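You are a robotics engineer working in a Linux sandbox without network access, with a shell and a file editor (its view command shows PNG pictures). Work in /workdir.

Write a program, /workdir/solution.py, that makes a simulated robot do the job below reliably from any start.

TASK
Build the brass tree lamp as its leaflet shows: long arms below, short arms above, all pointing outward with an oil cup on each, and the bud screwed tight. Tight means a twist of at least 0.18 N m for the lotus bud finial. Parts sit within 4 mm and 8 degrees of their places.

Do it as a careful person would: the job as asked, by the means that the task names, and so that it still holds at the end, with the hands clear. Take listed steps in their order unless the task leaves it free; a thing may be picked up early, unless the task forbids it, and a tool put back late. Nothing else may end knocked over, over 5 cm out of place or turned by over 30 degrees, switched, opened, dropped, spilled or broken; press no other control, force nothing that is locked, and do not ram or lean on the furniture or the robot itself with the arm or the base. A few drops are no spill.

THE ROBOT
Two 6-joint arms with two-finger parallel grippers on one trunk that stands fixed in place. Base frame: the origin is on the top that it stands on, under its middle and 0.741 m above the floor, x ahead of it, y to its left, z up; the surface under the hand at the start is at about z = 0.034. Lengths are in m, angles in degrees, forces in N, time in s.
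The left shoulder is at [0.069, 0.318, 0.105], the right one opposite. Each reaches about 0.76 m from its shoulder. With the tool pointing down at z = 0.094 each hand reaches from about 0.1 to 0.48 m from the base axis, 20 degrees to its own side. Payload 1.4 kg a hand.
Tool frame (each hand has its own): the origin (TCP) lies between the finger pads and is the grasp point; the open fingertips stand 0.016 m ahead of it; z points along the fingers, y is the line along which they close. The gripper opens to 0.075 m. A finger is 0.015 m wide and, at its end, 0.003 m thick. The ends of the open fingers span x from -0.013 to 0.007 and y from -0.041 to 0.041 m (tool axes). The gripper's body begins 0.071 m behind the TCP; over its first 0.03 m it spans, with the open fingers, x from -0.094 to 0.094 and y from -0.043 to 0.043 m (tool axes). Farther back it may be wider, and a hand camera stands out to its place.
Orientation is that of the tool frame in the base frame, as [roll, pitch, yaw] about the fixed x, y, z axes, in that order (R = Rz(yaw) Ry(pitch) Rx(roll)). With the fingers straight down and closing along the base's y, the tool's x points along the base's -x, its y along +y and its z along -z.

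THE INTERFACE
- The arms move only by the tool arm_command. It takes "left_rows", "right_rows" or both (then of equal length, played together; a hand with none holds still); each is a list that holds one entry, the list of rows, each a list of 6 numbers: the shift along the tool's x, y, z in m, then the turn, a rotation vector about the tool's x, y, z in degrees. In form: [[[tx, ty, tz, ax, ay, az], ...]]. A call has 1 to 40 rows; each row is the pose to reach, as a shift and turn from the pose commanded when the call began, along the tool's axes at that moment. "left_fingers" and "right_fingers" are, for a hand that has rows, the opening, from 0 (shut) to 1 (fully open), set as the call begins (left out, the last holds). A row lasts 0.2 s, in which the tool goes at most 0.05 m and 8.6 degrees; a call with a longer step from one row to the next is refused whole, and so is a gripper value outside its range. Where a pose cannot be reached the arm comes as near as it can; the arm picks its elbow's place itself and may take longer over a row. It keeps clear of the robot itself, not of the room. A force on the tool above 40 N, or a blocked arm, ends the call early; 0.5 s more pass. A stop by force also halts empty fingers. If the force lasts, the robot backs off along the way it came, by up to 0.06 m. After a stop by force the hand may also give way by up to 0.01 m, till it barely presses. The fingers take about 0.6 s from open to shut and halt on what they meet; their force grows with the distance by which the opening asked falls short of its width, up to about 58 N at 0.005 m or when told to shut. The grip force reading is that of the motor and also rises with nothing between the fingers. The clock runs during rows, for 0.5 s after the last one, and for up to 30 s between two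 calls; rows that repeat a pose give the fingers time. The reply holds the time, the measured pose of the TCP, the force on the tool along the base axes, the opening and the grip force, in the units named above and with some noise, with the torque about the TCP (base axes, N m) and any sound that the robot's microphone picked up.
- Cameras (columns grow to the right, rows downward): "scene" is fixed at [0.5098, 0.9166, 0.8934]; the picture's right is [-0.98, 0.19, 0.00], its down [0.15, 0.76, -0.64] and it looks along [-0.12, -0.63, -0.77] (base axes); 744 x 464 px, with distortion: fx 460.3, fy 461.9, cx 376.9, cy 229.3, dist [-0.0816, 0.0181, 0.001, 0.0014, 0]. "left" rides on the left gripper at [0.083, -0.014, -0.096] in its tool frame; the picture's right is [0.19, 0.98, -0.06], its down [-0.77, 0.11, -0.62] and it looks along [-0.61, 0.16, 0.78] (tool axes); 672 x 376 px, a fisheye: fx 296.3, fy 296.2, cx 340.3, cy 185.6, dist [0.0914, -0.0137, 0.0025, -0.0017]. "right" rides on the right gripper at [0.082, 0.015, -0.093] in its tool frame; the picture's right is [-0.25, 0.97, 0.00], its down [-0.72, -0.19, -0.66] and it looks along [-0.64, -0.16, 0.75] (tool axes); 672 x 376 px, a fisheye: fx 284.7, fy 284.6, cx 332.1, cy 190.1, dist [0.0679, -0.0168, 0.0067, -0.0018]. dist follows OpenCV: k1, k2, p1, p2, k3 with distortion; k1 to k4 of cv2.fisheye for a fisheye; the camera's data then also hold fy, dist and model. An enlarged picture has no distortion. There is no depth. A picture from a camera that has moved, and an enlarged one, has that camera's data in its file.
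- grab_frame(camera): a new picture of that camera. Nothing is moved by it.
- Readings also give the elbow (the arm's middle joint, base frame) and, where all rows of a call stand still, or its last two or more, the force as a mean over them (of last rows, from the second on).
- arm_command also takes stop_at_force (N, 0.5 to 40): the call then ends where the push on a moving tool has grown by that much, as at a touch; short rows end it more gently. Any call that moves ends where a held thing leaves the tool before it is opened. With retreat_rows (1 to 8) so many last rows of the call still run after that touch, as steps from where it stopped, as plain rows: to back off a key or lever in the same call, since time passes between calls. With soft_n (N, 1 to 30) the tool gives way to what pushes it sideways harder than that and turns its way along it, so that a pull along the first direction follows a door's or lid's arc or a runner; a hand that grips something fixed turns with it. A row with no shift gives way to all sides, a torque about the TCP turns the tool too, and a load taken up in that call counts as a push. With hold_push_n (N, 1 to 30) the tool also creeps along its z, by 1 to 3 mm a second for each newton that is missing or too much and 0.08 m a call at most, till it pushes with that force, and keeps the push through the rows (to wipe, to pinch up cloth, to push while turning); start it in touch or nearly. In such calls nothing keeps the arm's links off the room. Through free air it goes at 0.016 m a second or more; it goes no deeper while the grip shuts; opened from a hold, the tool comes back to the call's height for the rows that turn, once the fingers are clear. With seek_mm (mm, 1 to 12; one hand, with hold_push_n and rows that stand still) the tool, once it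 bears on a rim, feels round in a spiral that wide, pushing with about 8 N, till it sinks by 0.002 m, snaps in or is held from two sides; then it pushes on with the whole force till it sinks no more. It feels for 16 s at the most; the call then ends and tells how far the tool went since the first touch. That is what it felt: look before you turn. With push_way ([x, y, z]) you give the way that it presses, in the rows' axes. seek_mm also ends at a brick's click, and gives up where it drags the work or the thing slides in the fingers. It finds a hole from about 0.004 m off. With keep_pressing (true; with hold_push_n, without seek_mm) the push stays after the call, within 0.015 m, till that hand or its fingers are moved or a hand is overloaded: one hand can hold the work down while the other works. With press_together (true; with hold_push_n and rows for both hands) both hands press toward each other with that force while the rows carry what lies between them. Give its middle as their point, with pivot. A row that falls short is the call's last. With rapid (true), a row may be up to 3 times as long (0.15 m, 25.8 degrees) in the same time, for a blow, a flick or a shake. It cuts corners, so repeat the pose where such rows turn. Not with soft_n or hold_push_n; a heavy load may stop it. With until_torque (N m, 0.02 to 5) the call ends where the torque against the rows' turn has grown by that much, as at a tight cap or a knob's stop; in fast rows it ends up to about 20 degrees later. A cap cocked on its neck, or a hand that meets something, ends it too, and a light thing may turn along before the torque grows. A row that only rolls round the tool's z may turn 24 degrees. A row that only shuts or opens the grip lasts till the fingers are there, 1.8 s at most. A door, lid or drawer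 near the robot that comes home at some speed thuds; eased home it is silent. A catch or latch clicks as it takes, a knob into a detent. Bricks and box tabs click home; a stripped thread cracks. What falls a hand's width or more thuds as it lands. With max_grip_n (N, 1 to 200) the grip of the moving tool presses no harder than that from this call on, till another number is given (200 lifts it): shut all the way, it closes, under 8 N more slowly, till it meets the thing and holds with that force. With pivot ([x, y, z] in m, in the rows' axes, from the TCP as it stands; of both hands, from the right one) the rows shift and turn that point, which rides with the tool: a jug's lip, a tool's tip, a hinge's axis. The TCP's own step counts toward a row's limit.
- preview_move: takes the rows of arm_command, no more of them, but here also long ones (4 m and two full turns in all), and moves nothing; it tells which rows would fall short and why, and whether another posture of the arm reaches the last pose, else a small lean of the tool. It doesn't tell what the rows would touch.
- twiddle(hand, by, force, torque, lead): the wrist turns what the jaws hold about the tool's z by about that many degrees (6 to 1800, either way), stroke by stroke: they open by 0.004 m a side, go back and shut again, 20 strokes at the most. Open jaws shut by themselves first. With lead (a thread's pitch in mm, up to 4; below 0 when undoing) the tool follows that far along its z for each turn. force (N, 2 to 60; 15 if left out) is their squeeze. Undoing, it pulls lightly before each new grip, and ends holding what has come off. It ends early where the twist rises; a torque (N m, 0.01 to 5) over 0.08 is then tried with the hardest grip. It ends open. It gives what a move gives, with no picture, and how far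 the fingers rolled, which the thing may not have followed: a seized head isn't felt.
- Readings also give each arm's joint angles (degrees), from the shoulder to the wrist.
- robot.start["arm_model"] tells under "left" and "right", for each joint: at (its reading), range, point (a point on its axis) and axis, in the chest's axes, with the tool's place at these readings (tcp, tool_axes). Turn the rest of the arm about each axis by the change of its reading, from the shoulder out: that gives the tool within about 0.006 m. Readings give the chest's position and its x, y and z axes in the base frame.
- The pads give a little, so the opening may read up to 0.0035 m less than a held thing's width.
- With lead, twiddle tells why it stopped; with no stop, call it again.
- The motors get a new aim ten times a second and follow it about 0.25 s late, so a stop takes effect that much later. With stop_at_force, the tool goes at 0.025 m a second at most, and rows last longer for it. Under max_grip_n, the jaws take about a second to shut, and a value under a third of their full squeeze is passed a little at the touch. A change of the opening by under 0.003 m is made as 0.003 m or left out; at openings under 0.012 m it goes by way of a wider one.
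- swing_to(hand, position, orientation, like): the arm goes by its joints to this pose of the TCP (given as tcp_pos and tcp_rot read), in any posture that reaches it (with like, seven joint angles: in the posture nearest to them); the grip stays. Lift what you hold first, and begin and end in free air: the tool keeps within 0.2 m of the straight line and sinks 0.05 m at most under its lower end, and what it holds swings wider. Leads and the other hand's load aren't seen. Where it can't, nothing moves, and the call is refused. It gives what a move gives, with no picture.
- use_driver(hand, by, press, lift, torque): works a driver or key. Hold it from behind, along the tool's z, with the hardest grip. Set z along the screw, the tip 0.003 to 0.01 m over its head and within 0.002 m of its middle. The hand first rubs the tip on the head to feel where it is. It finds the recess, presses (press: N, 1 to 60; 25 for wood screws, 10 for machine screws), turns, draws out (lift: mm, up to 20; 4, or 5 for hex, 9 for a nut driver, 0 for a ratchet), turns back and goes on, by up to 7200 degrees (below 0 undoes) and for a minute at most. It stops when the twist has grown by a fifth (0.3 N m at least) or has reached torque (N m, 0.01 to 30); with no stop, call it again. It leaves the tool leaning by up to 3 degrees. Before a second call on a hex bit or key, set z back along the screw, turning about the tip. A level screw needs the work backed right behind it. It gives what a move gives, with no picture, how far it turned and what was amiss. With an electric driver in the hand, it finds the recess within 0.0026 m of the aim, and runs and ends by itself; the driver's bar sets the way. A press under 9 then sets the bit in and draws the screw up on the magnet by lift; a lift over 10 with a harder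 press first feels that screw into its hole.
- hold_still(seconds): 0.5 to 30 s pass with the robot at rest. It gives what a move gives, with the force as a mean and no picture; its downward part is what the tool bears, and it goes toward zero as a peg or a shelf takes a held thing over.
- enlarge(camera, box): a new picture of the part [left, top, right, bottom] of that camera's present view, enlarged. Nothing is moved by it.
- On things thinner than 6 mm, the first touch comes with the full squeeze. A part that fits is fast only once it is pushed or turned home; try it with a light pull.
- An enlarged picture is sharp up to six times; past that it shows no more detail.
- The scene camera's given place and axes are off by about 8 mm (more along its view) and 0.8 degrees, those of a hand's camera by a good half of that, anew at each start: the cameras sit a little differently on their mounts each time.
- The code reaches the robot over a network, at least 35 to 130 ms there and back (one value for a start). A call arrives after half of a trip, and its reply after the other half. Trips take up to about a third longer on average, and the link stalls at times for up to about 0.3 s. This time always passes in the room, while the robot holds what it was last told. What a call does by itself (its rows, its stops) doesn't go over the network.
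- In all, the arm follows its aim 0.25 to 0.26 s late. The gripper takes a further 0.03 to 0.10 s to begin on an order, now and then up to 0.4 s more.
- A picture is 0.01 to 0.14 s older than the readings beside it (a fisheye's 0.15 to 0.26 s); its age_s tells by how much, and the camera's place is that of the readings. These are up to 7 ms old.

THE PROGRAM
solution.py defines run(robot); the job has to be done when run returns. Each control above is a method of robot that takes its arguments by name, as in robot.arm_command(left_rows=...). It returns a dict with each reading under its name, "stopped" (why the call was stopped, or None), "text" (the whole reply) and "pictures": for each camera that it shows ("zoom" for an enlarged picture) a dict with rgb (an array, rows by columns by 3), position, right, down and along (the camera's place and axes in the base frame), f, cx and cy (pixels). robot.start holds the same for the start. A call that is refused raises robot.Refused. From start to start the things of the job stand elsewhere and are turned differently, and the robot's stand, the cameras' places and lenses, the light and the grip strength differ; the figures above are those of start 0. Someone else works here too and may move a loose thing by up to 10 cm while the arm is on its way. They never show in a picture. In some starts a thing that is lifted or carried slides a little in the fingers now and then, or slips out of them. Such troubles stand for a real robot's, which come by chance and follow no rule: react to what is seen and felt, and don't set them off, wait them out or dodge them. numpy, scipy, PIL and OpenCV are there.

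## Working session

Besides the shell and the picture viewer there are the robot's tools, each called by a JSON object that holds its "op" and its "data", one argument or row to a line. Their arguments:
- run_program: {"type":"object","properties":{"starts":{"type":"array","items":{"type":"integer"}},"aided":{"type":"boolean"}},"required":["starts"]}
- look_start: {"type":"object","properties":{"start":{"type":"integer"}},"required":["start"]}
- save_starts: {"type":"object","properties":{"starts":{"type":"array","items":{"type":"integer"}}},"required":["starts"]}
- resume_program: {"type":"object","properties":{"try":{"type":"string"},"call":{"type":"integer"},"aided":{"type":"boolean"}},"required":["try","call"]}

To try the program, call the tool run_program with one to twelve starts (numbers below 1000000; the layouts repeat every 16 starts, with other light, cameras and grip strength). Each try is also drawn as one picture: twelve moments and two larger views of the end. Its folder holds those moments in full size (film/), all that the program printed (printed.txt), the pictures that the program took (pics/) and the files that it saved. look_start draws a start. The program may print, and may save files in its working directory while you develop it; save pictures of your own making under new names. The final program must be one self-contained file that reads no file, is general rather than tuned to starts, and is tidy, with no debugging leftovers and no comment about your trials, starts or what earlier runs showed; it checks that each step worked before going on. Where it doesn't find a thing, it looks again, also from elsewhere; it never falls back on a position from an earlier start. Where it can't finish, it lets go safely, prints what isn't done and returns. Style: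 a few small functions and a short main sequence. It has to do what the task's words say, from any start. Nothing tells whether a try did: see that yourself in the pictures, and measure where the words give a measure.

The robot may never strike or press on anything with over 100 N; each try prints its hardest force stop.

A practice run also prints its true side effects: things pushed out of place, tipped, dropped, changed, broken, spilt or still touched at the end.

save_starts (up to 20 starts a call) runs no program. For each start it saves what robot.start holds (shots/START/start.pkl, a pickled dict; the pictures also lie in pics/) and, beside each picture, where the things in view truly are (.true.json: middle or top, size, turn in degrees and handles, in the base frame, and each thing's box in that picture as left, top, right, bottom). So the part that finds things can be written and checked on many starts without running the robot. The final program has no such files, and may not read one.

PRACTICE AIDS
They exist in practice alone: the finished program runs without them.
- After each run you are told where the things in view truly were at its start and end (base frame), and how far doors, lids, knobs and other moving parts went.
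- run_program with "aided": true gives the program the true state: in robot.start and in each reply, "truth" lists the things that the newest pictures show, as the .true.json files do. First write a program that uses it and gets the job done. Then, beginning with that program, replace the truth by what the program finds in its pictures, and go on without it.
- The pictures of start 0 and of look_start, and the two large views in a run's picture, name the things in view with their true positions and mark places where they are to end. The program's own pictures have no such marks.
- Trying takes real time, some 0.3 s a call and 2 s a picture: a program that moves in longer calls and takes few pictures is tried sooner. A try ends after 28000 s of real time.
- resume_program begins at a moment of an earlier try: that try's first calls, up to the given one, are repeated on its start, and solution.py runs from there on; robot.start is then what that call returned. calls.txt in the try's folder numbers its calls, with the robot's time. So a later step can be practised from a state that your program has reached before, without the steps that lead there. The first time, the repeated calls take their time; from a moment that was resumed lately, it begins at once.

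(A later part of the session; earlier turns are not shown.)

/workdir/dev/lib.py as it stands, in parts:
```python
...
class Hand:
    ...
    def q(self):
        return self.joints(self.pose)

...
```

```bash
cd /workdir && cat src/10_geometry.py src/60_room.py src/30_view.py
```

```text
"""Builds the brass tree lamp. Lengths are in metres and angles in degrees, unless noted."""
from collections import Counter, namedtuple
from contextlib import suppress
from copy import copy
from functools import cache, cached_property
from itertools import combinations, product
from operator import itemgetter

import cv2
import numpy as np
from numpy.linalg import inv, norm
from scipy import ndimage, sparse
from scipy.interpolate import CubicSpline
from scipy.linalg import block_diag
from scipy.sparse.csgraph import dijkstra
from scipy.spatial import ConvexHull, cKDTree
from scipy.spatial.distance import cdist
from scipy.spatial.transform import Rotation

X, Y, Z = np.eye(3)
MM = 0.001
RNG = np.random.default_rng(0)
first = itemgetter(0)


class Setback(Exception):
    """A step did not work out; it may be tried again from a fresh look."""


# ---------------------------------------------------------------- poses (4 x 4, any batch shape)

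def screw(v):
    """The pose made of the shift v[:3] and the rotation vector v[3:]."""
    v = np.asarray(v, float)
    T = shift(v[..., :3])
    R = Rotation.from_rotvec(v[..., 3:].reshape(-1, 3), degrees=True).as_matrix()
    T[..., :3, :3] = R.reshape(v.shape[:-1] + (3, 3))
    return T


def unscrew(T):
    v = Rotation.from_matrix(T[..., :3, :3].reshape(-1, 3, 3)).as_rotvec(degrees=True)
    return np.concatenate([T[..., :3, 3], v.reshape(T.shape[:-2] + (3,))], -1)


def shift(p):
    T = np.tile(np.eye(4), np.shape(p)[:-1] + (1, 1))
    T[..., :3, 3] = p
    return T


def turn(axis, angle):
    a = np.radians(angle)[..., None, None]
    K = np.zeros((4, 4))
    K[:3, :3] = np.cross(np.eye(3), axis)
    return np.eye(4) + np.sin(a) * K + (1 - np.cos(a)) * (K @ K)


def any_way(points):
    """Poses at the points, turned at random."""
    return screw(np.c_[points, Rotation.random(len(points), RNG).as_rotvec(degrees=True)])


def apply(T, points):
    return points @ np.swapaxes(T[..., :3, :3], -1, -2) + T[..., None, :3, 3]


def unit(v):
    return v / (norm(v, axis=-1, keepdims=True) + 1e-12)


def through(poses, length, angle):
    """Poses on the straight way from each pose to the next, at most that length and angle apart."""
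    steps = []
    for A, B in zip(poses, poses[1:]):
        move = unscrew(inv(A) @ B)
        count = int(max(norm(move[:3]) / length, norm(move[3:]) / angle)) + 1
        steps += [*A @ screw(np.outer(np.arange(1, count + 1) / count, move))]
    return np.array(steps)


def grid(*axes):
    return np.stack(np.meshgrid(*axes, indexing="ij"), -1)


def thin(points, step):
    """One of the points for each cube of that size."""
    return points[np.unique(np.round(points / step) @ [1, 1e4, 1e8], return_index=True)[1]]
# ---------------------------------------------------------------- the room, and ways through it

SHELF_TOP, LEAFLET_FOOT, LEAFLET_LEAN, WALL = 0.038, 0.025, np.radians(30), 0.225
OVER_ALL, OVER_PARTS = 0.21, 0.07
PARKED = np.array([0, -42, 0, 62, 0, 0])


class Room:
    """What is known of the table, the shelf with the leaflet behind it, the things and the hands."""

    def __init__(self, robot):
        self.robot = robot
        self.hands = left, right = Hand(robot, "left"), Hand(robot, "right")
        left.mate, right.mate = right, left
        self.height, self.cruise, self.size = 0.0, OVER_ALL, 1.0
        self.ahead, self.edge = X, np.inf
        self.things, self.places, self.shapes = [], [], {}
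        self.twist, self.failures = 0.0, 0

    @property
    def lamp(self):
        return [thing for thing in self.things if thing.seat or thing.kind == "foot"]

    @property
    def held(self):
        return [hand.load for hand in self.hands if hand.load]

    @property
    def loose(self):
        return [t for t in self.things if t.kind in PARTS and not t.seat and t not in self.held]

    def shelf_gap(self, points):
        """Distance to the shelf, to the leaflet's plane and to the wall."""
        past, up = points @ self.ahead - self.edge, points[..., 2] - self.height - SHELF_TOP
        leaflet = up * np.sin(LEAFLET_LEAN) - (past - LEAFLET_FOOT) * np.cos(LEAFLET_LEAN)
        return np.minimum(np.maximum(-past, np.minimum(up, leaflet)), WALL - past)


def nearest_hand(room, point):
    return min(room.hands, key=lambda hand: norm(hand.stand[:3, 3] - point))


def ball_gap(spheres, others):
    """The least distance from each set of spheres to any of the others."""
    flat = spheres.reshape(-1, 4)
    gaps = [(cdist(some[:, :3], others[:, :3]) - others[:, 3]).min(1) - some[:, 3]
            for some in np.array_split(flat, len(flat) // 1000 + 1)]
    return np.concatenate(gaps).reshape(spheres.shape[:-1]).min(-1)


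class Space:
    """The room as one arm meets it: above a floor and without some things; the other arm counts
    where it is, unless this one is alone, and in the postures `mate_at`."""

    def __init__(self, room, hand, floor=0, without=(), alone=False, mate_at=()):
        self.room, self.hand, self.floor = room, hand, room.height + floor
        self.caution = room.failures % 5 * 5 * MM
        robot = np.vstack([np.vstack([hand.mate.base, POLE]) + [0, 0, 0, 0.01 + self.caution], [0, 0, -1, 0],
                           *map(hand.mate.bulk, mate_at if alone else [hand.mate.q, *mate_at])])
        self.bulk, self.fingers = robot[robot[:, 3] > 0.015], robot[robot[:, 3] <= 0.015]
        cloud = np.vstack([-Z] + [t.cloud for t in room.things if t not in (*without, *room.held)])
        self.things = cKDTree(cloud, 32, balanced_tree=False)

    def clearance(self, spheres):
        """The least distance from each set of spheres to the things and the shelf, up to 30 mm."""
        centres, radii = spheres[..., :3], spheres[..., 3]
        gaps = self.room.shelf_gap(centres)
        for some, bound in ((radii < 0.015, 0.045), (radii >= 0.015, 0.08)):
            far = self.things.query(centres[some], distance_upper_bound=bound)[0]
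            gaps[some] = np.minimum(gaps[some], far)
        return (gaps - radii).min(-1).clip(None, 0.03)

    def gaps(self, q, opening=None, load=None):
        """For each set of joint angles, how far the arm is from the things, the floor, the rest of
        the robot, itself and its limits."""
        hand = self.hand
        if opening is None:
            opening, load = hand.opening, hand.carried()
        gaps, slack = np.full((*q.shape[:-1], 7), -1.0), hand.slack(q)
        if (able := slack > -8).any():
            body = hand.body(q[able], opening, load)
            front = body[:, :-sum(map(len, LIMBS.values()))]
            beside = moved(inv(link_frames(hand.stand, q[able])[1]), front)
            gaps[able] = np.c_[self.clearance(body), (front[..., 2] - front[..., 3]).min(1) - self.floor,
                               ball_gap(body, self.bulk), ball_gap(body, self.fingers),
                               ball_gap(front, hand.base) - self.caution, ball_gap(beside, LIMBS[1]) - 0.01,
                               0.015 + slack[able] * MM]
        return gaps

    def gap(self, q, opening=None):
        return self.gaps(q, opening).min(-1)

    def route(self, goal):
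        """Joint angles to pass on the way to the goal: the shortest free way in a random net."""
        ends = np.array([self.hand.q, goal])
        tight = self.gaps(ends) - MM

        def free(q):
            needed = (tight + 0.7 * MM * cdist(q, ends)[..., None]).min(1).clip(None, 0.015)
            return (self.gaps(q) > needed).all(1)

        def line(a, b):
            return np.linspace(a, b, int(np.abs(a - b).max() / 1.5) + 3)[1:-1]

        if free(line(*ends)).all():
            return [goal]
        raised = [ends * [1, k, k, k, k, 1] + (1 - k) * PARKED for k in (0.7, 0.35, 0)]
        nodes = np.vstack([ends, *raised])
        nodes = np.vstack([*raised] + [RNG.normal(q, s, (25, 6)) for q in nodes for s in (8, 25)])
        nodes = np.vstack([ends, nodes[free(nodes)]])
        lengths, checked = cdist(*[nodes * [1, 1, 1, 0.7, 0.5, 0.3]] * 2) + 20, set()
        for _ in range(1500):
            before, path = dijkstra(lengths, indices=1, return_predecessors=True)[1], [0]
            while before[path[-1]] >= 0:
                path.append(before[path[-1]])
            if len(path) == 1:
                break
            for i, j in set(zip(path, path[1:])) - checked:
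                q = line(nodes[i], nodes[j])
                if not (free(q[::7]).all() and free(q).all()):
                    lengths[i, j] = lengths[j, i] = 0
                    break
                checked.add((i, j))
            else:
                return nodes[path[1:]]
        raise Setback(f"the {self.hand.name} arm finds no free way")


def travel(room, hand, goal):
    """Move an arm freely to the joint angles; the other one makes way if it has to."""
    if np.abs(goal - hand.q).max() < 1.5:
        return
    try:
        route = Space(room, hand, room.cruise).route(goal)
    except Setback:
        hand.mate.follow(Space(room, hand.mate, room.cruise).route(PARKED))
        route = Space(room, hand, room.cruise).route(goal)
    hand.follow(route)


def arrange(room, hand, goal, mate_goal):
    """Move both arms. The first comes back if it had to make way for its mate."""
    for arm, q in ((hand, goal), (hand.mate, mate_goal), (hand, goal)):
        travel(room, arm, q)
# ---------------------------------------------------------------- pictures

OTHER, TABLE, WARM, BRASS = range(4)


def camera_pose(picture):
    T = shift(picture["position"])
    axes = np.c_[picture["right"], picture["down"], picture["along"]]
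    T[:3, :3] = Rotation.from_matrix(axes).as_matrix()
    return T


class View:
    """A picture without distortion, with the true pose of its camera."""

    def __init__(self, hand, picture):
        self.hand, self.rgb = hand, picture["rgb"]
        self.f, self.centre = picture["f"], np.array([picture["cx"], picture["cy"]])
        self.pose = camera_pose(picture)
        if hand:
            self.reading, self.opening = self.pose @ inv(hand.bracket), hand.opening
            self.pose = hand.true_pose(self.reading) @ hand.mount
            self.other_arm = hand.mate.body(hand.mate.q, hand.mate.opening)

    @property
    def eye(self):
        return self.pose[:3, 3]

    @property
    def tool(self):
        return self.pose @ inv(self.hand.mount)

    def project(self, points):
        p = (points - self.eye) @ self.pose[:3, :3]
        return p[..., :2] / np.maximum(p[..., 2:], MM) * self.f + self.centre

    def plan_view(self, image, origin, step, size):
        """The image laid on a level grid: [i, j] shows the point origin + step * (i, j, 0)."""
        K = np.array([[self.f, 0, self.centre[0]], [0, self.f, self.centre[1]], [0, 0, 1]])
        H = K @ inv(self.pose)[:3] @ np.c_[[0, step, 0, 0], [step, 0, 0, 0], [*origin, 1]]
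        flags = cv2.WARP_INVERSE_MAP | cv2.INTER_LINEAR
        flat = cv2.warpPerspective(image, H, (int(size[1]), int(size[0])), flags=flags)
        flat[np.add.outer(H[2, 1] * np.arange(size[0]), H[2, 0] * np.arange(size[1])) < -H[2, 2]] = 0
        return flat

    @cached_property
    def fingers(self):
        """The pixels that the camera's own gripper covers."""
        mask = np.zeros(self.rgb.shape[:2], np.uint8)
        spheres = moved(self.tool, self.hand.gripper(self.opening)[:2 * len(FINGER)])
        rim = unit(grid(*[[-1, 0, 1]] * 3).reshape(-1, 3))
        for finger in np.split(spheres, 2):
            for a in np.arange(0, len(finger), 8):
                some = finger[a:a + 20]
                pixels = self.project(some[:, None, :3] + (some[:, None, 3:] + MM) * rim)
                cv2.fillConvexPoly(mask, cv2.convexHull(pixels.reshape(-1, 2).astype(np.int32)), 1)
        return mask > 0

    def tint(self):
        """Redness + i * yellowness of each pixel, as logarithms of colour ratios."""
        log = np.log(cv2.GaussianBlur(self.rgb.astype(np.float32), (0, 0), 1) + 6)
        return log @ np.array([1, 1j - 1, -1j], np.complex64)

    @cached_property
    def colours(self):
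        """Each pixel's class: OTHER, TABLE, WARM (wood, or brass in shade or glare) or BRASS."""
        tint = self.tint() - self.hand.grey
        turned = tint / self.hand.table_hue
        warm = (turned.imag > 0.13) & (tint.real > -0.02)
        table = (np.abs(turned.imag) < 0.1) & (turned.real > 0.07)
        return np.select([warm & (tint.imag > 0.52), warm, table], [BRASS, WARM, TABLE]).astype(np.uint8)

    def mask_wood(self, corners):
        """Count as table whatever is no yellower than the wooden block that it is seen against."""
        mask = np.zeros(self.colours.shape, np.uint8)
        cv2.fillConvexPoly(mask, cv2.convexHull(self.project(corners).clip(-9999, 9999).astype(np.int32)), 1)
        mask = (cv2.dilate(mask, np.ones((5, 5))) > 0) & (self.colours >= WARM)
        if mask.sum() > 3000:
            yellow = self.tint().imag[mask]
            self.colours[mask] = np.where(yellow > np.median(yellow) + 0.07, BRASS, TABLE)
            vars(self).pop("distance_maps", None)

    def pixel(self, image, pixels):
        """The image's values at the pixels; beyond its border, those of the border."""
        x, y = np.moveaxis(np.clip(pixels + 0.5, 0, np.array(self.rgb.shape[1::-1]) - 1).astype(int), -1, 0)
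        return image[y, x]

    @cached_property
    def filled(self):
        return cv2.erode(np.uint8(self.rgb.any(2)), np.ones((9, 9)), borderValue=0) > 0

    def shows(self, points, things=()):
        """Whether each point is in the picture, with neither the robot nor these things before it."""
        spheres = moved(self.tool, self.hand.gripper(self.opening)[:2 * len(FINGER) + len(PALM)])
        shown = ~behind(np.vstack([spheres, self.other_arm]), points, self.eye)
        shown &= self.pixel(self.filled, self.project(points))
        for thing in things:
            shown[shown] = ~thing.hides(points[shown], self.eye)
        return shown

    @cached_property
    def edges(self):
        """The picture's edge points, to a fraction of a pixel, and twice their normals' angles."""
        image = 60 * np.log(cv2.GaussianBlur(self.rgb.astype(np.float32), (0, 0), 1.1) + 20)
        image -= 0.65 * image.mean(2, keepdims=True)
        square = ((cv2.Scharr(image, -1, 1, 0) + 1j * cv2.Scharr(image, -1, 0, 1))**2).sum(2)
        strength = np.sqrt(np.abs(square))
        y, x = np.nonzero(strength > 3.2 * np.median(strength[::5, ::5]) + 5)
        top, way = strength[y, x], np.sqrt(square[y, x]) / strength[y, x]
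        before, after = (ndimage.map_coordinates(strength, [y + k * way.imag, x + k * way.real], order=1)
                         for k in (-1, 1))
        peak = (top > before) & (top >= after)
        spots = (x + 1j * y + way * (before - after) / (before + after - 2 * top - 1e-6) / 2)[peak]
        return np.c_[spots.real, spots.imag], np.angle(square[y, x][peak])

    @cached_property
    def edge_tree(self):
        spots, angles = self.edges
        return cKDTree(np.c_[spots, 6 * np.cos(angles), 6 * np.sin(angles)])

    def nearest_edges(self, pixels, normals):
        """How far along each normal a like edge lies, and whether there is one."""
        spots, angles = self.edges
        own = 2 * np.arctan2(normals[:, 1], normals[:, 0])
        i = self.edge_tree.query(np.c_[pixels, 6 * np.cos(own), 6 * np.sin(own)])[1]
        miss = ((spots[i] - pixels) * normals).sum(1)
        return miss, (norm(spots[i] - pixels, axis=1) < np.abs(miss) + 2) & (np.cos(angles[i] - own) > 0.7)

    @cached_property
    def distance_maps(self):
        spots, angles = self.edges
        x, y = np.clip(spots + 0.5, 0, np.array(self.rgb.shape[1::-1]) - 1).astype(int).T
        maps = np.ones((8, *self.rgb.shape[:2]), np.uint8)
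        for k, image in enumerate(maps):
            alike = np.cos(angles - k * np.pi / 4) > 0.75
            image[y[alike], x[alike]] = 0
            image[:] = np.minimum(2 * cv2.distanceTransform(image, cv2.DIST_L2, 3), 255)
        inside, outside = (cv2.distanceTransform(m.astype(np.uint8), cv2.DIST_L2, 3)
                           for m in (self.colours >= WARM, self.colours < WARM))
        return maps, np.clip(outside - inside, -100, 100).astype(np.int8)

    def distances(self, pixels, normals):
        """Pixels to the nearest edge with about that normal, and to the brass (below 0 on it)."""
        maps, brass = self.distance_maps
        k = np.round(np.arctan2(normals[:, 1], normals[:, 0]) * 8 / np.pi).astype(int) % 8
        x, y = np.moveaxis(np.clip(pixels + 0.5, 0, np.array(self.rgb.shape[1::-1]) - 1).astype(int), -1, 0)
        return maps[k, y, x] / 2, brass[y, x]


def learn_colours(hand, views):
    """How this camera shows grey, from its fingers, and the table, the commonest reddish hue."""
    inner = cv2.erode((views[0].fingers & views[0].filled).astype(np.uint8), np.ones((35, 35))) > 0
    greys, tints = zip(*[(tint[inner], tint[::9, ::9]) for tint in map(View.tint, views)])
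    hand.grey = np.median(np.real(greys)) + 1j * np.median(np.imag(greys))
    tints = np.array(tints) - hand.grey
    counts, hues = np.histogram(np.angle(tints[(np.abs(tints) > 0.12) & (tints.imag < 0.25)]), 40, (-0.9, 0.75))
    hand.table_hue = np.exp(1j * hues[ndimage.gaussian_filter1d(counts, 1.5).argmax()] + 0.02j)
```

```bash
cd /workdir/dev && cat story.sh; cat fits.py; cat trace.py; cat prelude.py; cat cached.py
```

```text
#!/bin/bash
# compact story of a traced run
for d in "$@"; do echo "== $d"; grep -v -e '  glide' -e '  fingers' -e '  fit' -e '  TEXT' $( [ -d /workdir/runs/$d ] && echo /workdir/runs/$d || echo $d )/log.txt | awk '{$1="";print}' | sed 's/ WORK \([0-9]*\).*/|\1/; s/long arm/LA/; s/short arm/SA/; s/large cross/LX/; s/small cross/SX/; s/ left/ L/; s/ right/ R/; s/hand_over.*/ho/; s/SETBACK the /!!/; s/SETBACK /!!/; s/insert \(.\).*/ins\1/; s/pick \(.\) /\1:/' | cut -c1-60 | tr '\n' ',' | sed 's/, /,/g;s/,|/ |/g'; echo; done
"""python3 fits.py RUN n1 n2 ... [-full]: overlays of traced fits"""
from off import *
BASE=make_shapes()
def thing(p): return Thing(p[0],BASE[p[0]].sized(p[2]),p[1])
def loadfit(run,n):
    pre,post,others,vs=pickle.load(open(glob.glob(f'/workdir/runs/{run}/fit{n}.pkl')[0],'rb'))
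    views=[]
    for d in vs:
        v=View.__new__(View);h=Hand.__new__(Hand);h.mount,h.palm,h.grey,h.table_hue=d['hand'];h.name=d['name']
        v.__dict__.update(d,hand=h,rgb=cv2.imdecode(d['rgb'],1));views.append(v)
    return {thing(p):s for p,s in pre},post,[thing(p) for p in others],views
if __name__=='__main__':
    full='-full' in sys.argv;ims=[]
    for a in sys.argv[1:]:
        if a[0]=='-': continue
        if '_' in a: run=a;continue
        sp,post,others,views=loadfit(run,a)
        if '-refit' in sys.argv:
            pre=[t.pose for t in sp];fit(sp,views,others)
            print(a,*[f'{t.kind} q{t.quality:.2f} {(t.pose-p)[:3,3]*1e3} {unscrew(t.pose@inv(p))[3:]}' for t,p in zip(sp,pre)],*[unscrew(inv(v.pose)@v.fitted)*[1e3,1e3,1e3,1,1,1] for v in views[1:]])
        else:
            for t,(T,q) in zip(sp,post): t.pose=T
        for v in views:
            im=overlay(v,[] if '-bare' in sys.argv else list(sp),others,crop=not full,size=480);cv2.putText(im,f'{a} {v.hand.name}',(4,16),0,.6,(255,255,255),2);ims.append(im)
    show(ims,min(len(ims),4),480)
LOG=open('log.txt','w');T0=time.time();NPIC=[0];NFIT=[0]
def log(*a): print('%4.0f'%(time.time()-T0),*a,file=LOG,flush=True)
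_vinit=View.__init__
def vinit(self,hand,picture): _vinit(self,hand,picture);self.picture=picture
View.__init__=vinit
_fit=fit
def pack(t): return (t.kind,t.pose,t.shape.size)
def fit(spreads,views,others=(),sizes=0,at_odds=False):
    if sys._getframe(1).f_code.co_name=='fit_guess': return _fit(spreads,views,others,sizes)
    pre=[(pack(t),s) for t,s in spreads.items()]
    _fit(spreads,views,others,sizes,at_odds);NFIT[0]+=1
    vs=[dict(name=v.hand.name,rgb=cv2.imencode('.png',v.rgb)[1],f=v.f,centre=v.centre,pose=v.pose,opening=v.opening,other_arm=v.other_arm,hand=(v.hand.mount,v.hand.palm,v.hand.grey,v.hand.table_hue)) for v in views]
    pickle.dump((pre,[(t.pose,t.quality) for t in spreads],[pack(t) for t in others if t not in spreads],vs),open(f'fit{NFIT[0]}.pkl','wb'))
    log(f'  fit{NFIT[0]}',*[f'{t.kind} q{t.quality:.2f} {np.round((t.pose-p[1])[:3,3]*1e3,1)} {np.round(unscrew(t.pose@inv(p[1]))[3:],1)}' for t,(p,_) in zip(spreads,pre)])
def traced(f):
    def g(*a,**k):
        log(f.__name__,*[getattr(x,'name',None) or getattr(x,'kind','') for x in a if hasattr(x,'name') or hasattr(x,'kind')])
        return f(*a,**k)
    return g
for _n in 'pick hand_over insert put_down drag screw_down review_lamp inspect look_about shelve first_look'.split():
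    if _n in globals(): globals()[_n]=traced(globals()[_n])
_glide=Hand.glide
def glide(self,*goals,**k):
    _glide(self,*goals,**k);c=sys._getframe(1).f_code.co_name
    log('    glide',c,np.round((self.pose-goals[-1])[:3,3]*1e3,1),np.round(unscrew(self.pose@inv(goals[-1]))[3:],1),'z%.1f'%(self.pose[2,3]*1e3),'F',self.read('ft_force'),'T',self.read('torque'))
Hand.glide=glide
_sf=Hand.set_fingers
def sf(self,o,**k): _sf(self,o,**k);log('    fingers',self.name,'%.1f -> %.1f'%(o*1e3,self.opening*1e3),self.read('grip_force'),'F',self.read('ft_force'))
Hand.set_fingers=sf
_cmd=Hand.command
def cmd(self,aims,**k):
    try: _cmd(self,aims,**k)
    finally:
        extra=[l for l in self.reply['text'].split('\n') if l and not l.startswith(('left_','right_','time_s','chest','left joints','right joints'))]
        if extra: log('    TEXT',extra,self.q.round(1).tolist(),self.mate.q.round(1).tolist())
Hand.command=cmd
_setback=Setback.__init__
def sbi(self,*a): _setback(self,*a);log('SETBACK',*a)
Setback.__init__=sbi
_work=work;NW=[0,0]
def work(room):
    NW[0]+=1;NW[1]+=room.failures>0
    if room.things: save_state(room,f'state{NW[0]}.pkl')
    log('WORK',NW[0],'t',room.hands[0].reply.get('time_s'),'cpu %.0f'%time.process_time())
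    if NW[1]>22 or NW[0]>60: room.failures=99;raise Setback('dev limit')
    return _work(room)
import time,pickle,os,sys
np.set_printoptions(precision=2,suppress=True,linewidth=200)
def restore(robot,f=None):
    c=pickle.load(open(f"/workdir/cache/{f or os.getcwd().split('start')[-1]}.pkl",'rb'))
    if robot.start is None: robot.start=c['start']
    room=Room(robot);room.height,room.ahead,room.edge,room.size=c['height'],c['ahead'],c['edge'],c['size'];room.cruise=OVER_PARTS
    room.shapes={k:s.sized(room.size) for k,s in make_shapes().items()}
    room.things=[Thing(k,room.shapes[k],T) for k,T in c['things']]
    for h,(e,g,t) in zip(room.hands,c['hands']): h.set_errors(e);h.grey,h.table_hue=g,t
    return room
def rise(room):
    for hand in room.hands:
        hand.anchor();hand.sweep(hand.q + [0, -12, -10, 0, 0, 0]);hand.sweep([hand.q[0], *PARKED[1:]])
    for hand in room.hands: travel(room,hand,PARKED)
def save_state(room,name):
    ix={t:i for i,t in enumerate(room.things)}
    pickle.dump(([(t.kind,t.pose,t.seat and (ix[t.seat[0]],t.seat[1]),t.lost) for t in room.things],[(ix.get(h.load),h.grip,h.opening,h.bracket,h.lens,h.errors,h.grey,h.table_hue) for h in room.hands],(room.height,room.ahead,room.edge,room.size),{k:v for k,v in room.hands[0].reply.items() if k!='pictures'}),open(name,'wb'))
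def load_state(robot,path):
    ts,hs,r,reply=pickle.load(open(path,'rb'))
    robot.start=dict(robot.start or reply,pictures={'left':hs[0][4],'right':hs[1][4]})
    room=Room(robot);room.height,room.ahead,room.edge,room.size=r;room.cruise=OVER_PARTS
    room.shapes={k:s.sized(room.size) for k,s in make_shapes().items()}
    room.things=[Thing(t[0],room.shapes[t[0]],t[1]) for t in ts]
    for t,(_,_,s,l) in zip(room.things,ts): t.seat=s and (room.things[s[0]],s[1]);t.lost=l
    for h,(l,h.grip,h.opening,h.bracket,_,e,h.grey,h.table_hue) in zip(room.hands,hs):
        h.set_errors(e);h.load=None if l is None else room.things[l];h.forget_aim()
        back=(h.bracket@[0,0,-.014,1])[:3]/MM;h.palm=np.vstack([PALM,balls(back,back,21),balls(back,(-15,0,-135),11)])
    return room
from mock import *
exec(open('/workdir/dev/prelude.py').read())
def cached(f):
    r=Fake();r.start=None
    return mocked(restore(r,f))
def state(run,n):
    r=Fake();r.start=None
    room=mocked(load_state(r,f'/workdir/runs/{run}/state{n}.pkl'))
    room.places=np.array([(*t.centre[:2],room.height) for t in cached(run.split('start')[1]).things]) if os.path.exists(f"/workdir/cache/{run.split('start')[1]}.pkl") else None
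    return room
def st(p,n,c):
    r=Fake();r.start=None
    room=mocked(load_state(r,f'{p}/state{n}.pkl'));room.places=np.array([(*t.centre[:2],room.height) for t in cached(c).things]);return room
```

```bash
cd /workdir && ls runs/039_start41 | head -20; grep -n "" runs/039_start41/log.txt | awk -F: '$1>0' | tail -n 170 | cut -c1-220 | head -110
```

```text
calls.txt
film
film.png
fit1.pkl
fit10.pkl
fit100.pkl
fit101.pkl
fit102.pkl
fit103.pkl
fit104.pkl
fit105.pkl
fit106.pkl
fit107.pkl
fit108.pkl
fit109.pkl
fit11.pkl
fit110.pkl
fit111.pkl
fit112.pkl
fit113.pkl
1121:4083   fit366 cup q0.34 [ 14.4 -10.   -2.7] [-1.8  1.8  5.9] short arm q0.17 [ -8.5  -9.1 -10.4] [ 9.3 -2.3 -0.1]
1122:4083   fit367 cup q0.48 [ 11.9 -17.5  -3.1] [0.3 0.7 1.9] short arm q0.28 [ 5.  -9.6 -2.3] [ -7.9  -6.9 -19.2]
1123:4084   fit368 cup q0.54 [ 17.7 -15.8  -6.7] [0.4 0.8 6. ] short arm q0.30 [ 3.5 -6.5  3. ] [ -7.7   3.7 -23.6]
1124:4084 SETBACK the cup is not on its seat
1125:4094   fit369 cup q0.93 [-1.3 -2.   3. ] [ 5.4 -4.  -0.4] short arm q0.66 [-0.7 -0.5 -1.9] [ 4.1 -3.   0.8]
1126:4095   fit370 cup q0.93 [-0.9 -1.8  3.4] [ 6.  -4.6 -1.5] short arm q0.72 [ 0.6  0.6 -2.7] [ 5.9 -4.4  0.1]
1127:4095   fit371 cup q0.07 [-0.3  0.2 -0.1] [-0.2 -0.  -0. ]
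1128:4095 inspect cup
1129:4102   fit372 cup q0.19 [ 3.3  0.3 -0.5] [-2.1 -4.2 -0.1] short arm q0.10 [-1.  -0.1 -0.2] [ 0.2 -0.1 -0.2]
1130:4103   fit373 cup q0.09 [ 2.9  0.3 -2.4] [5.1 0.7 0.6] short arm q0.20 [6.5 3.6 0.8] [-0.9  1.7 -1.9]
1131:4103   fit374 cup q0.12 [ 8.4 -0.3 -0.4] [-5.2 -9.9  3.5] short arm q0.38 [0.6 1.2 0.9] [  0.7   1.4 -23.7]
1132:4103   fit375 cup q0.26 [ 7.7 -5.5  7. ] [-9.4 -8.  -1.2] short arm q0.50 [ 8.8 -0.1  8.9] [ -4.8   1.5 -19.1]
1133:4104   fit376 cup q0.19 [ 8.  -6.9  7.2] [-12.9  -8.3   2. ] short arm q0.54 [15.6  5.2  4.8] [  1.3   1.  -11.7]
1134:4104   fit377 cup q0.18 [ 7.6 -3.2  1.7] [-13.3  -8.4  -2.4] short arm q0.22 [15.3 -7.6  6.7] [  5.    1.  -17.2]
1135:4104 SETBACK the cup is not where it should be
1136:4114   fit378 cup q0.19 [ 0.5 -0.6  1.8] [-1.4  2.3 -0.7] short arm q0.29 [1.9 3.7 0.2] [0.8 3.2 1.8]
1137:4114   fit379 cup q0.15 [-1.1 -0.9 -4. ] [-2.5  2.9  0.1] short arm q0.18 [ 3.8  2.3 10.9] [-1.8  0.1 -2.9]
1138:4115   fit380 cup q0.14 [1.5 0.8 1.2] [ 4.7 -0.9 -0.2] short arm q0.36 [2.1 0.7 3.4] [  6.    0.5 -19.8]
1139:4115   fit381 cup q0.24 [-7.1  0.8  4.1] [-0.2 11.8  2.3] short arm q0.70 [ 8.6  3.  -1.1] [  1.    1.5 -19.3]
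1140:4115   fit382 cup q0.17 [10.2 -0.9  0.7] [ 1.4 13.7 -1.3] short arm q0.85 [11.5  2.6 -2.7] [  0.9   0.7 -21.2]
1141:4116   fit383 cup q0.18 [-10.2  -0.4   3.9] [ 2.6  9.2 -4.5] short arm q0.47 [11.1  6.2 -3. ] [  3.9   1.7 -12.7]
1142:4116 SETBACK the cup is not where it should be
1143:4128   fit384 cup q0.11 [ 2.5 -0.6 -1.6] [ 2.2  0.2 -0. ] short arm q0.16 [ 0.8 -1.8  3.8] [2.  0.9 1.2]
1144:4128   fit385 cup q0.13 [ 4.6 -0.6 -5.3] [4.2 1.5 1.7] short arm q0.13 [ 4.2 -3.1  0. ] [-1.8  3.4 -3.2]
1145:4128   fit386 cup q0.14 [ 3.4 -2.2 -9.4] [9.7 2.7 1.2] short arm q0.19 [ 5.2 -6.8  2. ] [ -0.9   3.3 -11.8]
1146:4129   fit387 cup q0.15 [ 11.2 -10.9 -12.1] [-0.9  1.8 -3.7] short arm q0.20 [ 8.4 -4.2 -3.9] [-0.  10.5 -7.2]
1147:4129   fit388 cup q0.18 [ 14.6  -4.7 -13.1] [ 0.2 11.   3.3] short arm q0.18 [-2.7 -5.1 -3.9] [  1.    1.8 -33.8]
1148:4130   fit389 cup q0.16 [ 12.8  -9.7 -16.8] [-1.5 10.7  2.3] short arm q0.22 [ 3.6 -9.6 -2.1] [ -1.6  -1.7 -26.7]
1149:4130 SETBACK the cup is not where it should be
1150:4130   fit390 long arm q0.17 [-0.5 -0.1  0. ] [-0.   0.1  0. ]
1151:4130 inspect long arm
1152:4139   fit391 long arm q0.10 [ 1.7 -2.6 -0.5] [-1.1  1.   1. ] large cross q0.14 [-0.4 -0.1  1.2] [ 0.7  0.1 -2.7]
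1153:4140   fit392 long arm q0.13 [-0.2 -4.9  0.7] [-4.2 -0.9 -6.2] large cross q0.20 [-1.9 -2.3  3.3] [-0.4 -1.8 -6.2]
1154:4140   fit393 long arm q0.09 [-4.1 -6.8  4.8] [ -8.2   1.5 -10.7] large cross q0.21 [-3.2  2.3 -2.5] [  0.1  -4.3 -11.7]
1155:4141   fit394 long arm q0.12 [16.6 -3.8  3.4] [3.  2.1 3.9] large cross q0.16 [-4.2  0.9 -2.9] [ -2.5   4.7 -11. ]
1156:4141   fit395 long arm q0.12 [19.6 -3.3 -6.3] [ 5.3  3.3 -1.6] large cross q0.16 [-0.2  1.3 -6.3] [ -2.5   4.1 -12.3]
1157:4142   fit396 long arm q0.16 [15.2 -4.8  2.2] [-12.1  -9.  -14.8] large cross q0.44 [10.7 -2.8 -1.7] [ -0.8  -0.9 -28.2]
1158:4142 SETBACK the long arm is not where it should be
1159:4154   fit397 long arm q0.15 [-1.2 -0.7 -3.4] [0.  0.5 1.8] large cross q0.10 [0.4 1.2 1.4] [ 1.5  0.2 -6.7]
1160:4155   fit398 long arm q0.15 [-5.5 -1.2 -4.8] [-0.2 -0.3 -1.2] large cross q0.13 [6.1 1.4 6. ] [ 5.5 -1.5 -1.5]
1161:4155   fit399 long arm q0.12 [-1.8 -1.8 -4. ] [ 4.  -0.2  8.1] large cross q0.16 [5.6 0.3 7.3] [5.4 4.3 2.6]
1162:4156   fit400 long arm q0.14 [-4.  -2.5 -1.6] [-10.   -4.6   1.8] large cross q0.21 [9.9 2.3 3. ] [ -1.   -2.9 -16.2]
1163:4156   fit401 long arm q0.15 [-2.5 -0.3 -3.4] [-7.   0.4 19.2] large cross q0.37 [ 8.9 -0.4  0.9] [ -0.3  -0.9 -28.9]
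1164:4157   fit402 long arm q0.16 [-2.4 -1.7 -1.7] [-14.3  -4.4  10.3] large cross q0.40 [ 9.5 -1.5  0.4] [ -1.2  -0.6 -29.4]
1165:4157 SETBACK the long arm is not where it should be
1166:4174   fit403 long arm q0.08 [ 4.5 -0.8 -3.2] [ 1.6 -0.1  3.9] large cross q0.17 [ 0.  -2.   3.1] [-0.2  0.3 -1.8]
1167:4174   fit404 long arm q0.06 [-0.  -2.5 -6.2] [ 0.6  0.  -3.2] large cross q0.19 [ 0.9 -2.9  6.6] [-1.   0.6 -4.2]
1168:4175   fit405 long arm q0.09 [  0.5  -2.4 -11.2] [  0.8  -4.2 -11.5] large cross q0.24 [ 9.1  1.  -0.6] [ -3.3   3.1 -13.3]
1169:4175   fit406 long arm q0.08 [-6.8 -5.8 -5.1] [ -3.1   3.8 -15.9] large cross q0.20 [8.7 0.4 6.8] [ -2.7  -3.6 -16.1]
1170:4176   fit407 long arm q0.29 [ -4.2 -15.5  10.8] [ -0.6   4.5 -29.5] large cross q0.51 [ 7.1 -2.7 -0.4] [ -0.4  -0.2 -28.3]
1171:4176   fit408 long arm q0.17 [-7.5 -7.8 -1.7] [  4.6  -4.3 -36.4] large cross q0.55 [ 7.  -2.5 -0.2] [ -0.2   0.5 -28.9]
1172:4176 SETBACK the long arm is not where it should be
1173:4177   fit409 long arm q0.14 [-0.6  0.3 -0.1] [ 0.4 -0.7 -1.4]
1174:4177 inspect long arm
1175:4194   fit410 long arm q0.11 [-3.3  1.8 -1.6] [-1.6 -0.1  3.2] large cross q0.18 [2.8 1.1 1.3] [ 0.1  1.8 -1. ]
1176:4195   fit411 long arm q0.10 [-3.3  2.  -1.2] [-2.  -2.   6.9] large cross q0.17 [3.2 1.7 3.2] [ 2.8  3.4 -5.8]
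1177:4195   fit412 long arm q0.11 [-3.1  4.  -1.3] [-7.1 -3.1 -1.3] large cross q0.22 [ 7.7  1.3 -0.7] [  3.    2.3 -11. ]
1178:4196   fit413 long arm q0.18 [11.1 -6.3 -8.5] [  1.6   1.  -29.2] large cross q0.14 [7.4 1.3 1.7] [  0.2   0.3 -24.5]
1179:4196   fit414 long arm q0.30 [ 3.2 -1.7 -2.2] [  2.5   0.2 -26.7] large cross q0.22 [3.3 0.8 0.5] [  0.6   5.4 -12.9]
1180:4197   fit415 long arm q0.26 [ 5.2 -4.5 -5. ] [  5.7   0.8 -22.7] large cross q0.26 [6.8 1.6 2.5] [  2.5  -2.  -19.7]
1181:4197 SETBACK the long arm is not where it should be
1182:4216   fit416 long arm q0.16 [ 1.2  1.8 -0.2] [-0.2  0.1 -2.1] large cross q0.27 [0.3 0.9 0.5] [-0.1 -0.3 -0.2]
1183:4217   fit417 long arm q0.21 [ 2.4  2.6 -1.8] [-2.8  4.3 -7.5] large cross q0.22 [3.5 1.1 1.3] [ 1.3 -1.  -0.5]
1184:4217   fit418 long arm q0.26 [0.5 1.6 0.9] [-1.1 -7.8 -9.4] large cross q0.46 [6.  0.8 1.1] [  1.3   0.4 -19.2]
1185:4218   fit419 long arm q0.29 [ 1.   1.9 -1.1] [ -4.    4.7 -21.5] large cross q0.66 [10.6 -0.9  0.2] [  0.6   0.3 -27.6]
1186:4218   fit420 long arm q0.39 [-0.3  2.4  0.6] [  0.4  -0.1 -27. ] large cross q0.56 [ 8.  -0.4  0.9] [  0.3   0.6 -26.8]
1187:4218   fit421 long arm q0.57 [1.4 1.8 0.7] [  1.4  -1.  -27.1] large cross q0.67 [ 9.8 -0.9  0.5] [  0.6   0.2 -27.6]
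1188:4219   fit422 short arm q0.63 [ 0.7  0.6 -0.3] [-0.  -1.2 -2.3]
1189:4219   fit423 cup q0.09 [-0.6 -2.1  0.3] [ 0.9 -0.1 -0. ]
1190:4219 inspect cup
1191:4229   fit424 cup q0.09 [-1.3 -3.2 -4.4] [-2.   6.6  0.7] short arm q0.31 [-3.3 -7.4 -3.5] [ 1.2  0.8 -2.4]
1192:4229   fit425 cup q0.24 [ 0.6 -7.8 -7.4] [-1.6 -2.1  0. ] short arm q0.25 [-6.3 -6.6 -1.6] [3.1 2.5 2. ]
1193:4229   fit426 cup q0.30 [-3.8 -7.5 -5.5] [-0.  -2.5 -4. ] short arm q0.27 [ -4.7 -10.3   4.2] [-0.3  5.7  0.4]
1194:4230   fit427 cup q0.21 [  2.4  -9.6 -16.3] [-0.1  9.1 -3.6] short arm q0.43 [  3.1  -4.4 -10.7] [ 2.3  1.8 -5.6]
1195:4230   fit428 cup q0.92 [-15.7  -7.9  -0.1] [ 0.6 -0.9 14.9] short arm q0.23 [ 3.1 11.2 -1.8] [  9.3   1.2 -13.6]
1196:4231   fit429 cup q0.88 [-15.8  -7.9  -0. ] [ 0.4 -0.5 -0.8] short arm q0.47 [-0.1 -0.3 -3.3] [ -1.9  -3.2 -18.6]
1197:4231   fit430 short arm q0.22 [ 1.3 -1.2  0.5] [-0.2  0.1  0.2]
1198:4231 inspect short arm
1199:4242   fit431 short arm q0.14 [0.7 2.  0.6] [ 0.  -0.3  2.5] small cross q0.15 [ 1.1 -1.9 -0.6] [ 0.1 -0.6  1.7]
1200:4242   fit432 short arm q0.14 [3.5 3.6 1.3] [-1.  -2.3 11.6] small cross q0.22 [ 2.5  4.  -0.7] [3.2 2.  1.1]
1201:4243   fit433 short arm q0.13 [-3.6 -2.7 -5.6] [ 1.3 -1.8  1.6] small cross q0.31 [4.1 8.6 3. ] [-0.6 -1.8 -7.4]
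1202:4243   fit434 short arm q0.11 [ 1.6 -1.8 -9.5] [ 9.1 -5.2 10.8] small cross q0.78 [ 9.   3.  -1.3] [ -0.4   0.1 -23.2]
1203:4244   fit435 short arm q0.18 [ 9.6 13.9  2. ] [ 4.6 -8.3 41.8] small cross q0.79 [ 9.1  2.9 -1.4] [ -0.4  -0.  -23.4]
1204:4244   fit436 short arm q0.12 [ -9.9 -10.2   2.1] [-8.2 -0.8  7.4] small cross q0.72 [ 9.2  2.8 -1.4] [ -0.6  -0.  -23.2]
1205:4244 SETBACK the short arm is not where it should be
1206:4257   fit437 short arm q0.18 [0.9 0.9 2.1] [ 1.4 -1.7 -0.8] small cross q0.13 [-3.1 -2.   1.2] [-1.6  0.   6.7]
1207:4258   fit438 short arm q0.21 [0.7 1.7 3.1] [ 2.5 -3.4 -4.3] small cross q0.13 [-0.8 -1.7  3. ] [-5.2  1.5  7.9]
1208:4259   fit439 short arm q0.21 [-5.4  1.   0.9] [  5.1  -0.9 -18. ] small cross q0.14 [-3.2 -2.6  2.2] [-6.4  2.1  9. ]
1209:4259   fit440 short arm q0.21 [-5.5 -1.1  2.2] [  1.1   0.6 -10.8] small cross q0.21 [13.7  0.1  1.4] [6.5 0.4 8.7]
1210:4260   fit441 short arm q0.24 [ 7.2  7.2 -1.1] [ 4.9  2.  -6.5] small cross q0.27 [12.6  1.2  3. ] [4.9 1.1 5.2]
1211:4260   fit442 short arm q0.18 [ 4.3  4.8 -0.4] [  3.9  -3.8 -10.7] small cross q0.21 [8.7 6.  3.2] [  0.8   1.  -14.3]
1212:4260 SETBACK the short arm is not where it should be
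1213:4274   fit443 short arm q0.12 [-0.8 -2.8  0. ] [-0.6 -0.3 -2.8] small cross q0.23 [0.2 2.4 0.5] [ 0.4 -0.8 -1.6]
1214:4275   fit444 short arm q0.15 [4.  1.9 4.1] [ 0.3 -2.9 -0.9] small cross q0.15 [ 2.7  0.  -5.1] [-4.4 -0.8 -5.5]
1215:4275   fit445 short arm q0.21 [8.2 5.9 4.1] [5.3 0.5 4.9] small cross q0.16 [-1.   2.  -2.8] [ -1.5   3.8 -14. ]
1216:4276   fit446 short arm q0.26 [8.5 0.9 4.7] [-1.9  2.1  1.6] small cross q0.17 [-2.1 -0.1  3.8] [ -5.3  -1.3 -18.4]
1217:4276   fit447 short arm q0.24 [17.3  6.1  3. ] [-3.   2.  10.6] small cross q0.60 [ 9.   3.9 -1.3] [  0.8  -2.4 -22.1]
1218:4277   fit448 short arm q0.32 [1.5 7.6 7.3] [ 6.2  1.6 -8.3] small cross q0.57 [ 8.4  3.6 -1.6] [ -0.1  -1.  -22.6]
1219:4277 SETBACK the short arm is not where it should be
1220:4277   fit449 cup q0.05 [-1.9  1.4 -1. ] [ 0.  -0.2  0. ]
1221:4277 inspect cup
1222:4292   fit450 cup q0.47 [-0.9  1.1  1.1] [ 0.1 -0.3  0.2] long arm q0.73 [-0.8  2.  -0.5] [-0.2  0.4 -0.4]
1223:4292   fit451 cup q0.95 [-1.3  1.3  0.7] [0.1 0.4 0.3] long arm q0.91 [-0.9  0.9  1. ] [ 0.4  0.4 -0.7]
1224:4292   fit452 short arm q0.67 [1.2 0.6 1. ] [-0.4 -1.4 -2. ]
1225:4292 inspect bud
1226:4303   fit453 bud q0.17 [-1.4 -1.8 -2.2] [-0.2  0.3 -0. ]
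1227:4304   fit454 bud q0.17 [-1.2 -1.6 -2.7] [-0.3  0.6  1.1]
1228:4304   fit455 bud q0.18 [-2.1 -0.9 -4.3] [ 3.   1.1 -1.7]
1229:4304   fit456 bud q0.21 [-6.7 -8.1 -8.8] [-1.3  4.7 -0.1]
1230:4304   fit457 bud q0.19 [  5.2 -16.2 -11.2] [ 3.3 -8.6  5.4]
```

```bash
cd /workdir && for d in runs/03[0-9]_start*; do if [ -f $d/log.txt ]; then n=$(grep -c "bud q.*foot q" $d/log.txt); if [ $n -gt 0 ]; then echo "$d $(grep 'bud q.*foot q' $d/log.txt | sed 's/.*\(fit[0-9]*\) bud \(q[0-9.]*\).*foot \(q[0-9.]*\).*/\1:\2,\3/' | tr '\n' ' ' | cut -c1-330)"; fi; fi; done
```

```text
runs/030_start16 fit186:q0.86,q0.47 fit187:q0.86,q0.37 fit188:q0.86,q0.44 fit189:q0.86,q0.48 fit190:q0.86,q0.52 fit191:q0.85,q0.41 fit192:q0.86,q0.41 fit193:q0.87,q0.43 fit194:q0.88,q0.28 fit195:q0.88,q0.41 fit196:q0.87,q0.38 fit197:q0.88,q0.45 fit198:q0.87,q0.42 fit199:q0.85,q0.41 fit200:q0.86,q0.41 fit201:q0.86,q0.40 fit202:q0.86,q0.48 fit203:
runs/030_start17 fit169:q0.84,q0.55 fit170:q0.82,q0.55 fit171:q0.82,q0.55 fit172:q0.82,q0.55 fit173:q0.83,q0.58 fit174:q0.82,q0.58 fit175:q0.81,q0.38 fit176:q0.83,q0.40 fit177:q0.81,q0.20 fit178:q0.80,q0.40 fit179:q0.81,q0.31 fit180:q0.77,q0.52 fit181:q0.68,q0.35 fit182:q0.68,q0.34 fit183:q0.68,q0.33 fit184:q0.65,q0.31 fit185:q0.66,q0.36 fit186:
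runs/030_start20 fit174:q0.70,q0.61 fit175:q0.52,q0.62 fit176:q0.71,q0.63 fit177:q0.73,q0.61 fit178:q0.70,q0.56 fit179:q0.70,q0.57 
runs/030_start23 fit180:q0.80,q0.45 fit181:q0.84,q0.42 fit182:q0.82,q0.42 fit183:q0.85,q0.42 fit184:q0.79,q0.25 fit185:q0.85,q0.44 
runs/039_start35 fit179:q0.62,q0.66 fit180:q0.74,q0.62 fit181:q0.63,q0.48 fit182:q0.63,q0.45 fit183:q0.60,q0.41 fit184:q0.65,q0.50 fit185:q0.72,q0.71 
runs/039_start37 fit166:q0.77,q0.34 fit167:q0.73,q0.26 fit168:q0.77,q0.23 fit169:q0.29,q0.11 fit170:q0.73,q0.13 fit171:q0.76,q0.24 
runs/039_start40 fit230:q0.62,q0.74 fit231:q0.59,q0.68 fit232:q0.62,q0.73 fit233:q0.63,q0.68 fit234:q0.58,q0.70 fit235:q0.61,q0.77 
runs/039_start41 fit246:q0.85,q0.32 fit247:q0.87,q0.41 fit248:q0.87,q0.41 fit249:q0.86,q0.53 fit250:q0.86,q0.28 fit251:q0.84,q0.55 fit252:q0.81,q0.32 fit253:q0.82,q0.28 fit254:q0.80,q0.27 fit255:q0.65,q0.36 fit256:q0.78,q0.33 fit257:q0.83,q0.31 fit258:q0.48,q0.22 fit259:q0.75,q0.22 fit260:q0.78,q0.33 fit261:q0.73,q0.25 fit262:q0.76,q0.21 fit263:
runs/039_start43 fit156:q0.64,q0.75 fit157:q0.65,q0.74 fit158:q0.64,q0.74 fit159:q0.75,q0.79 
```

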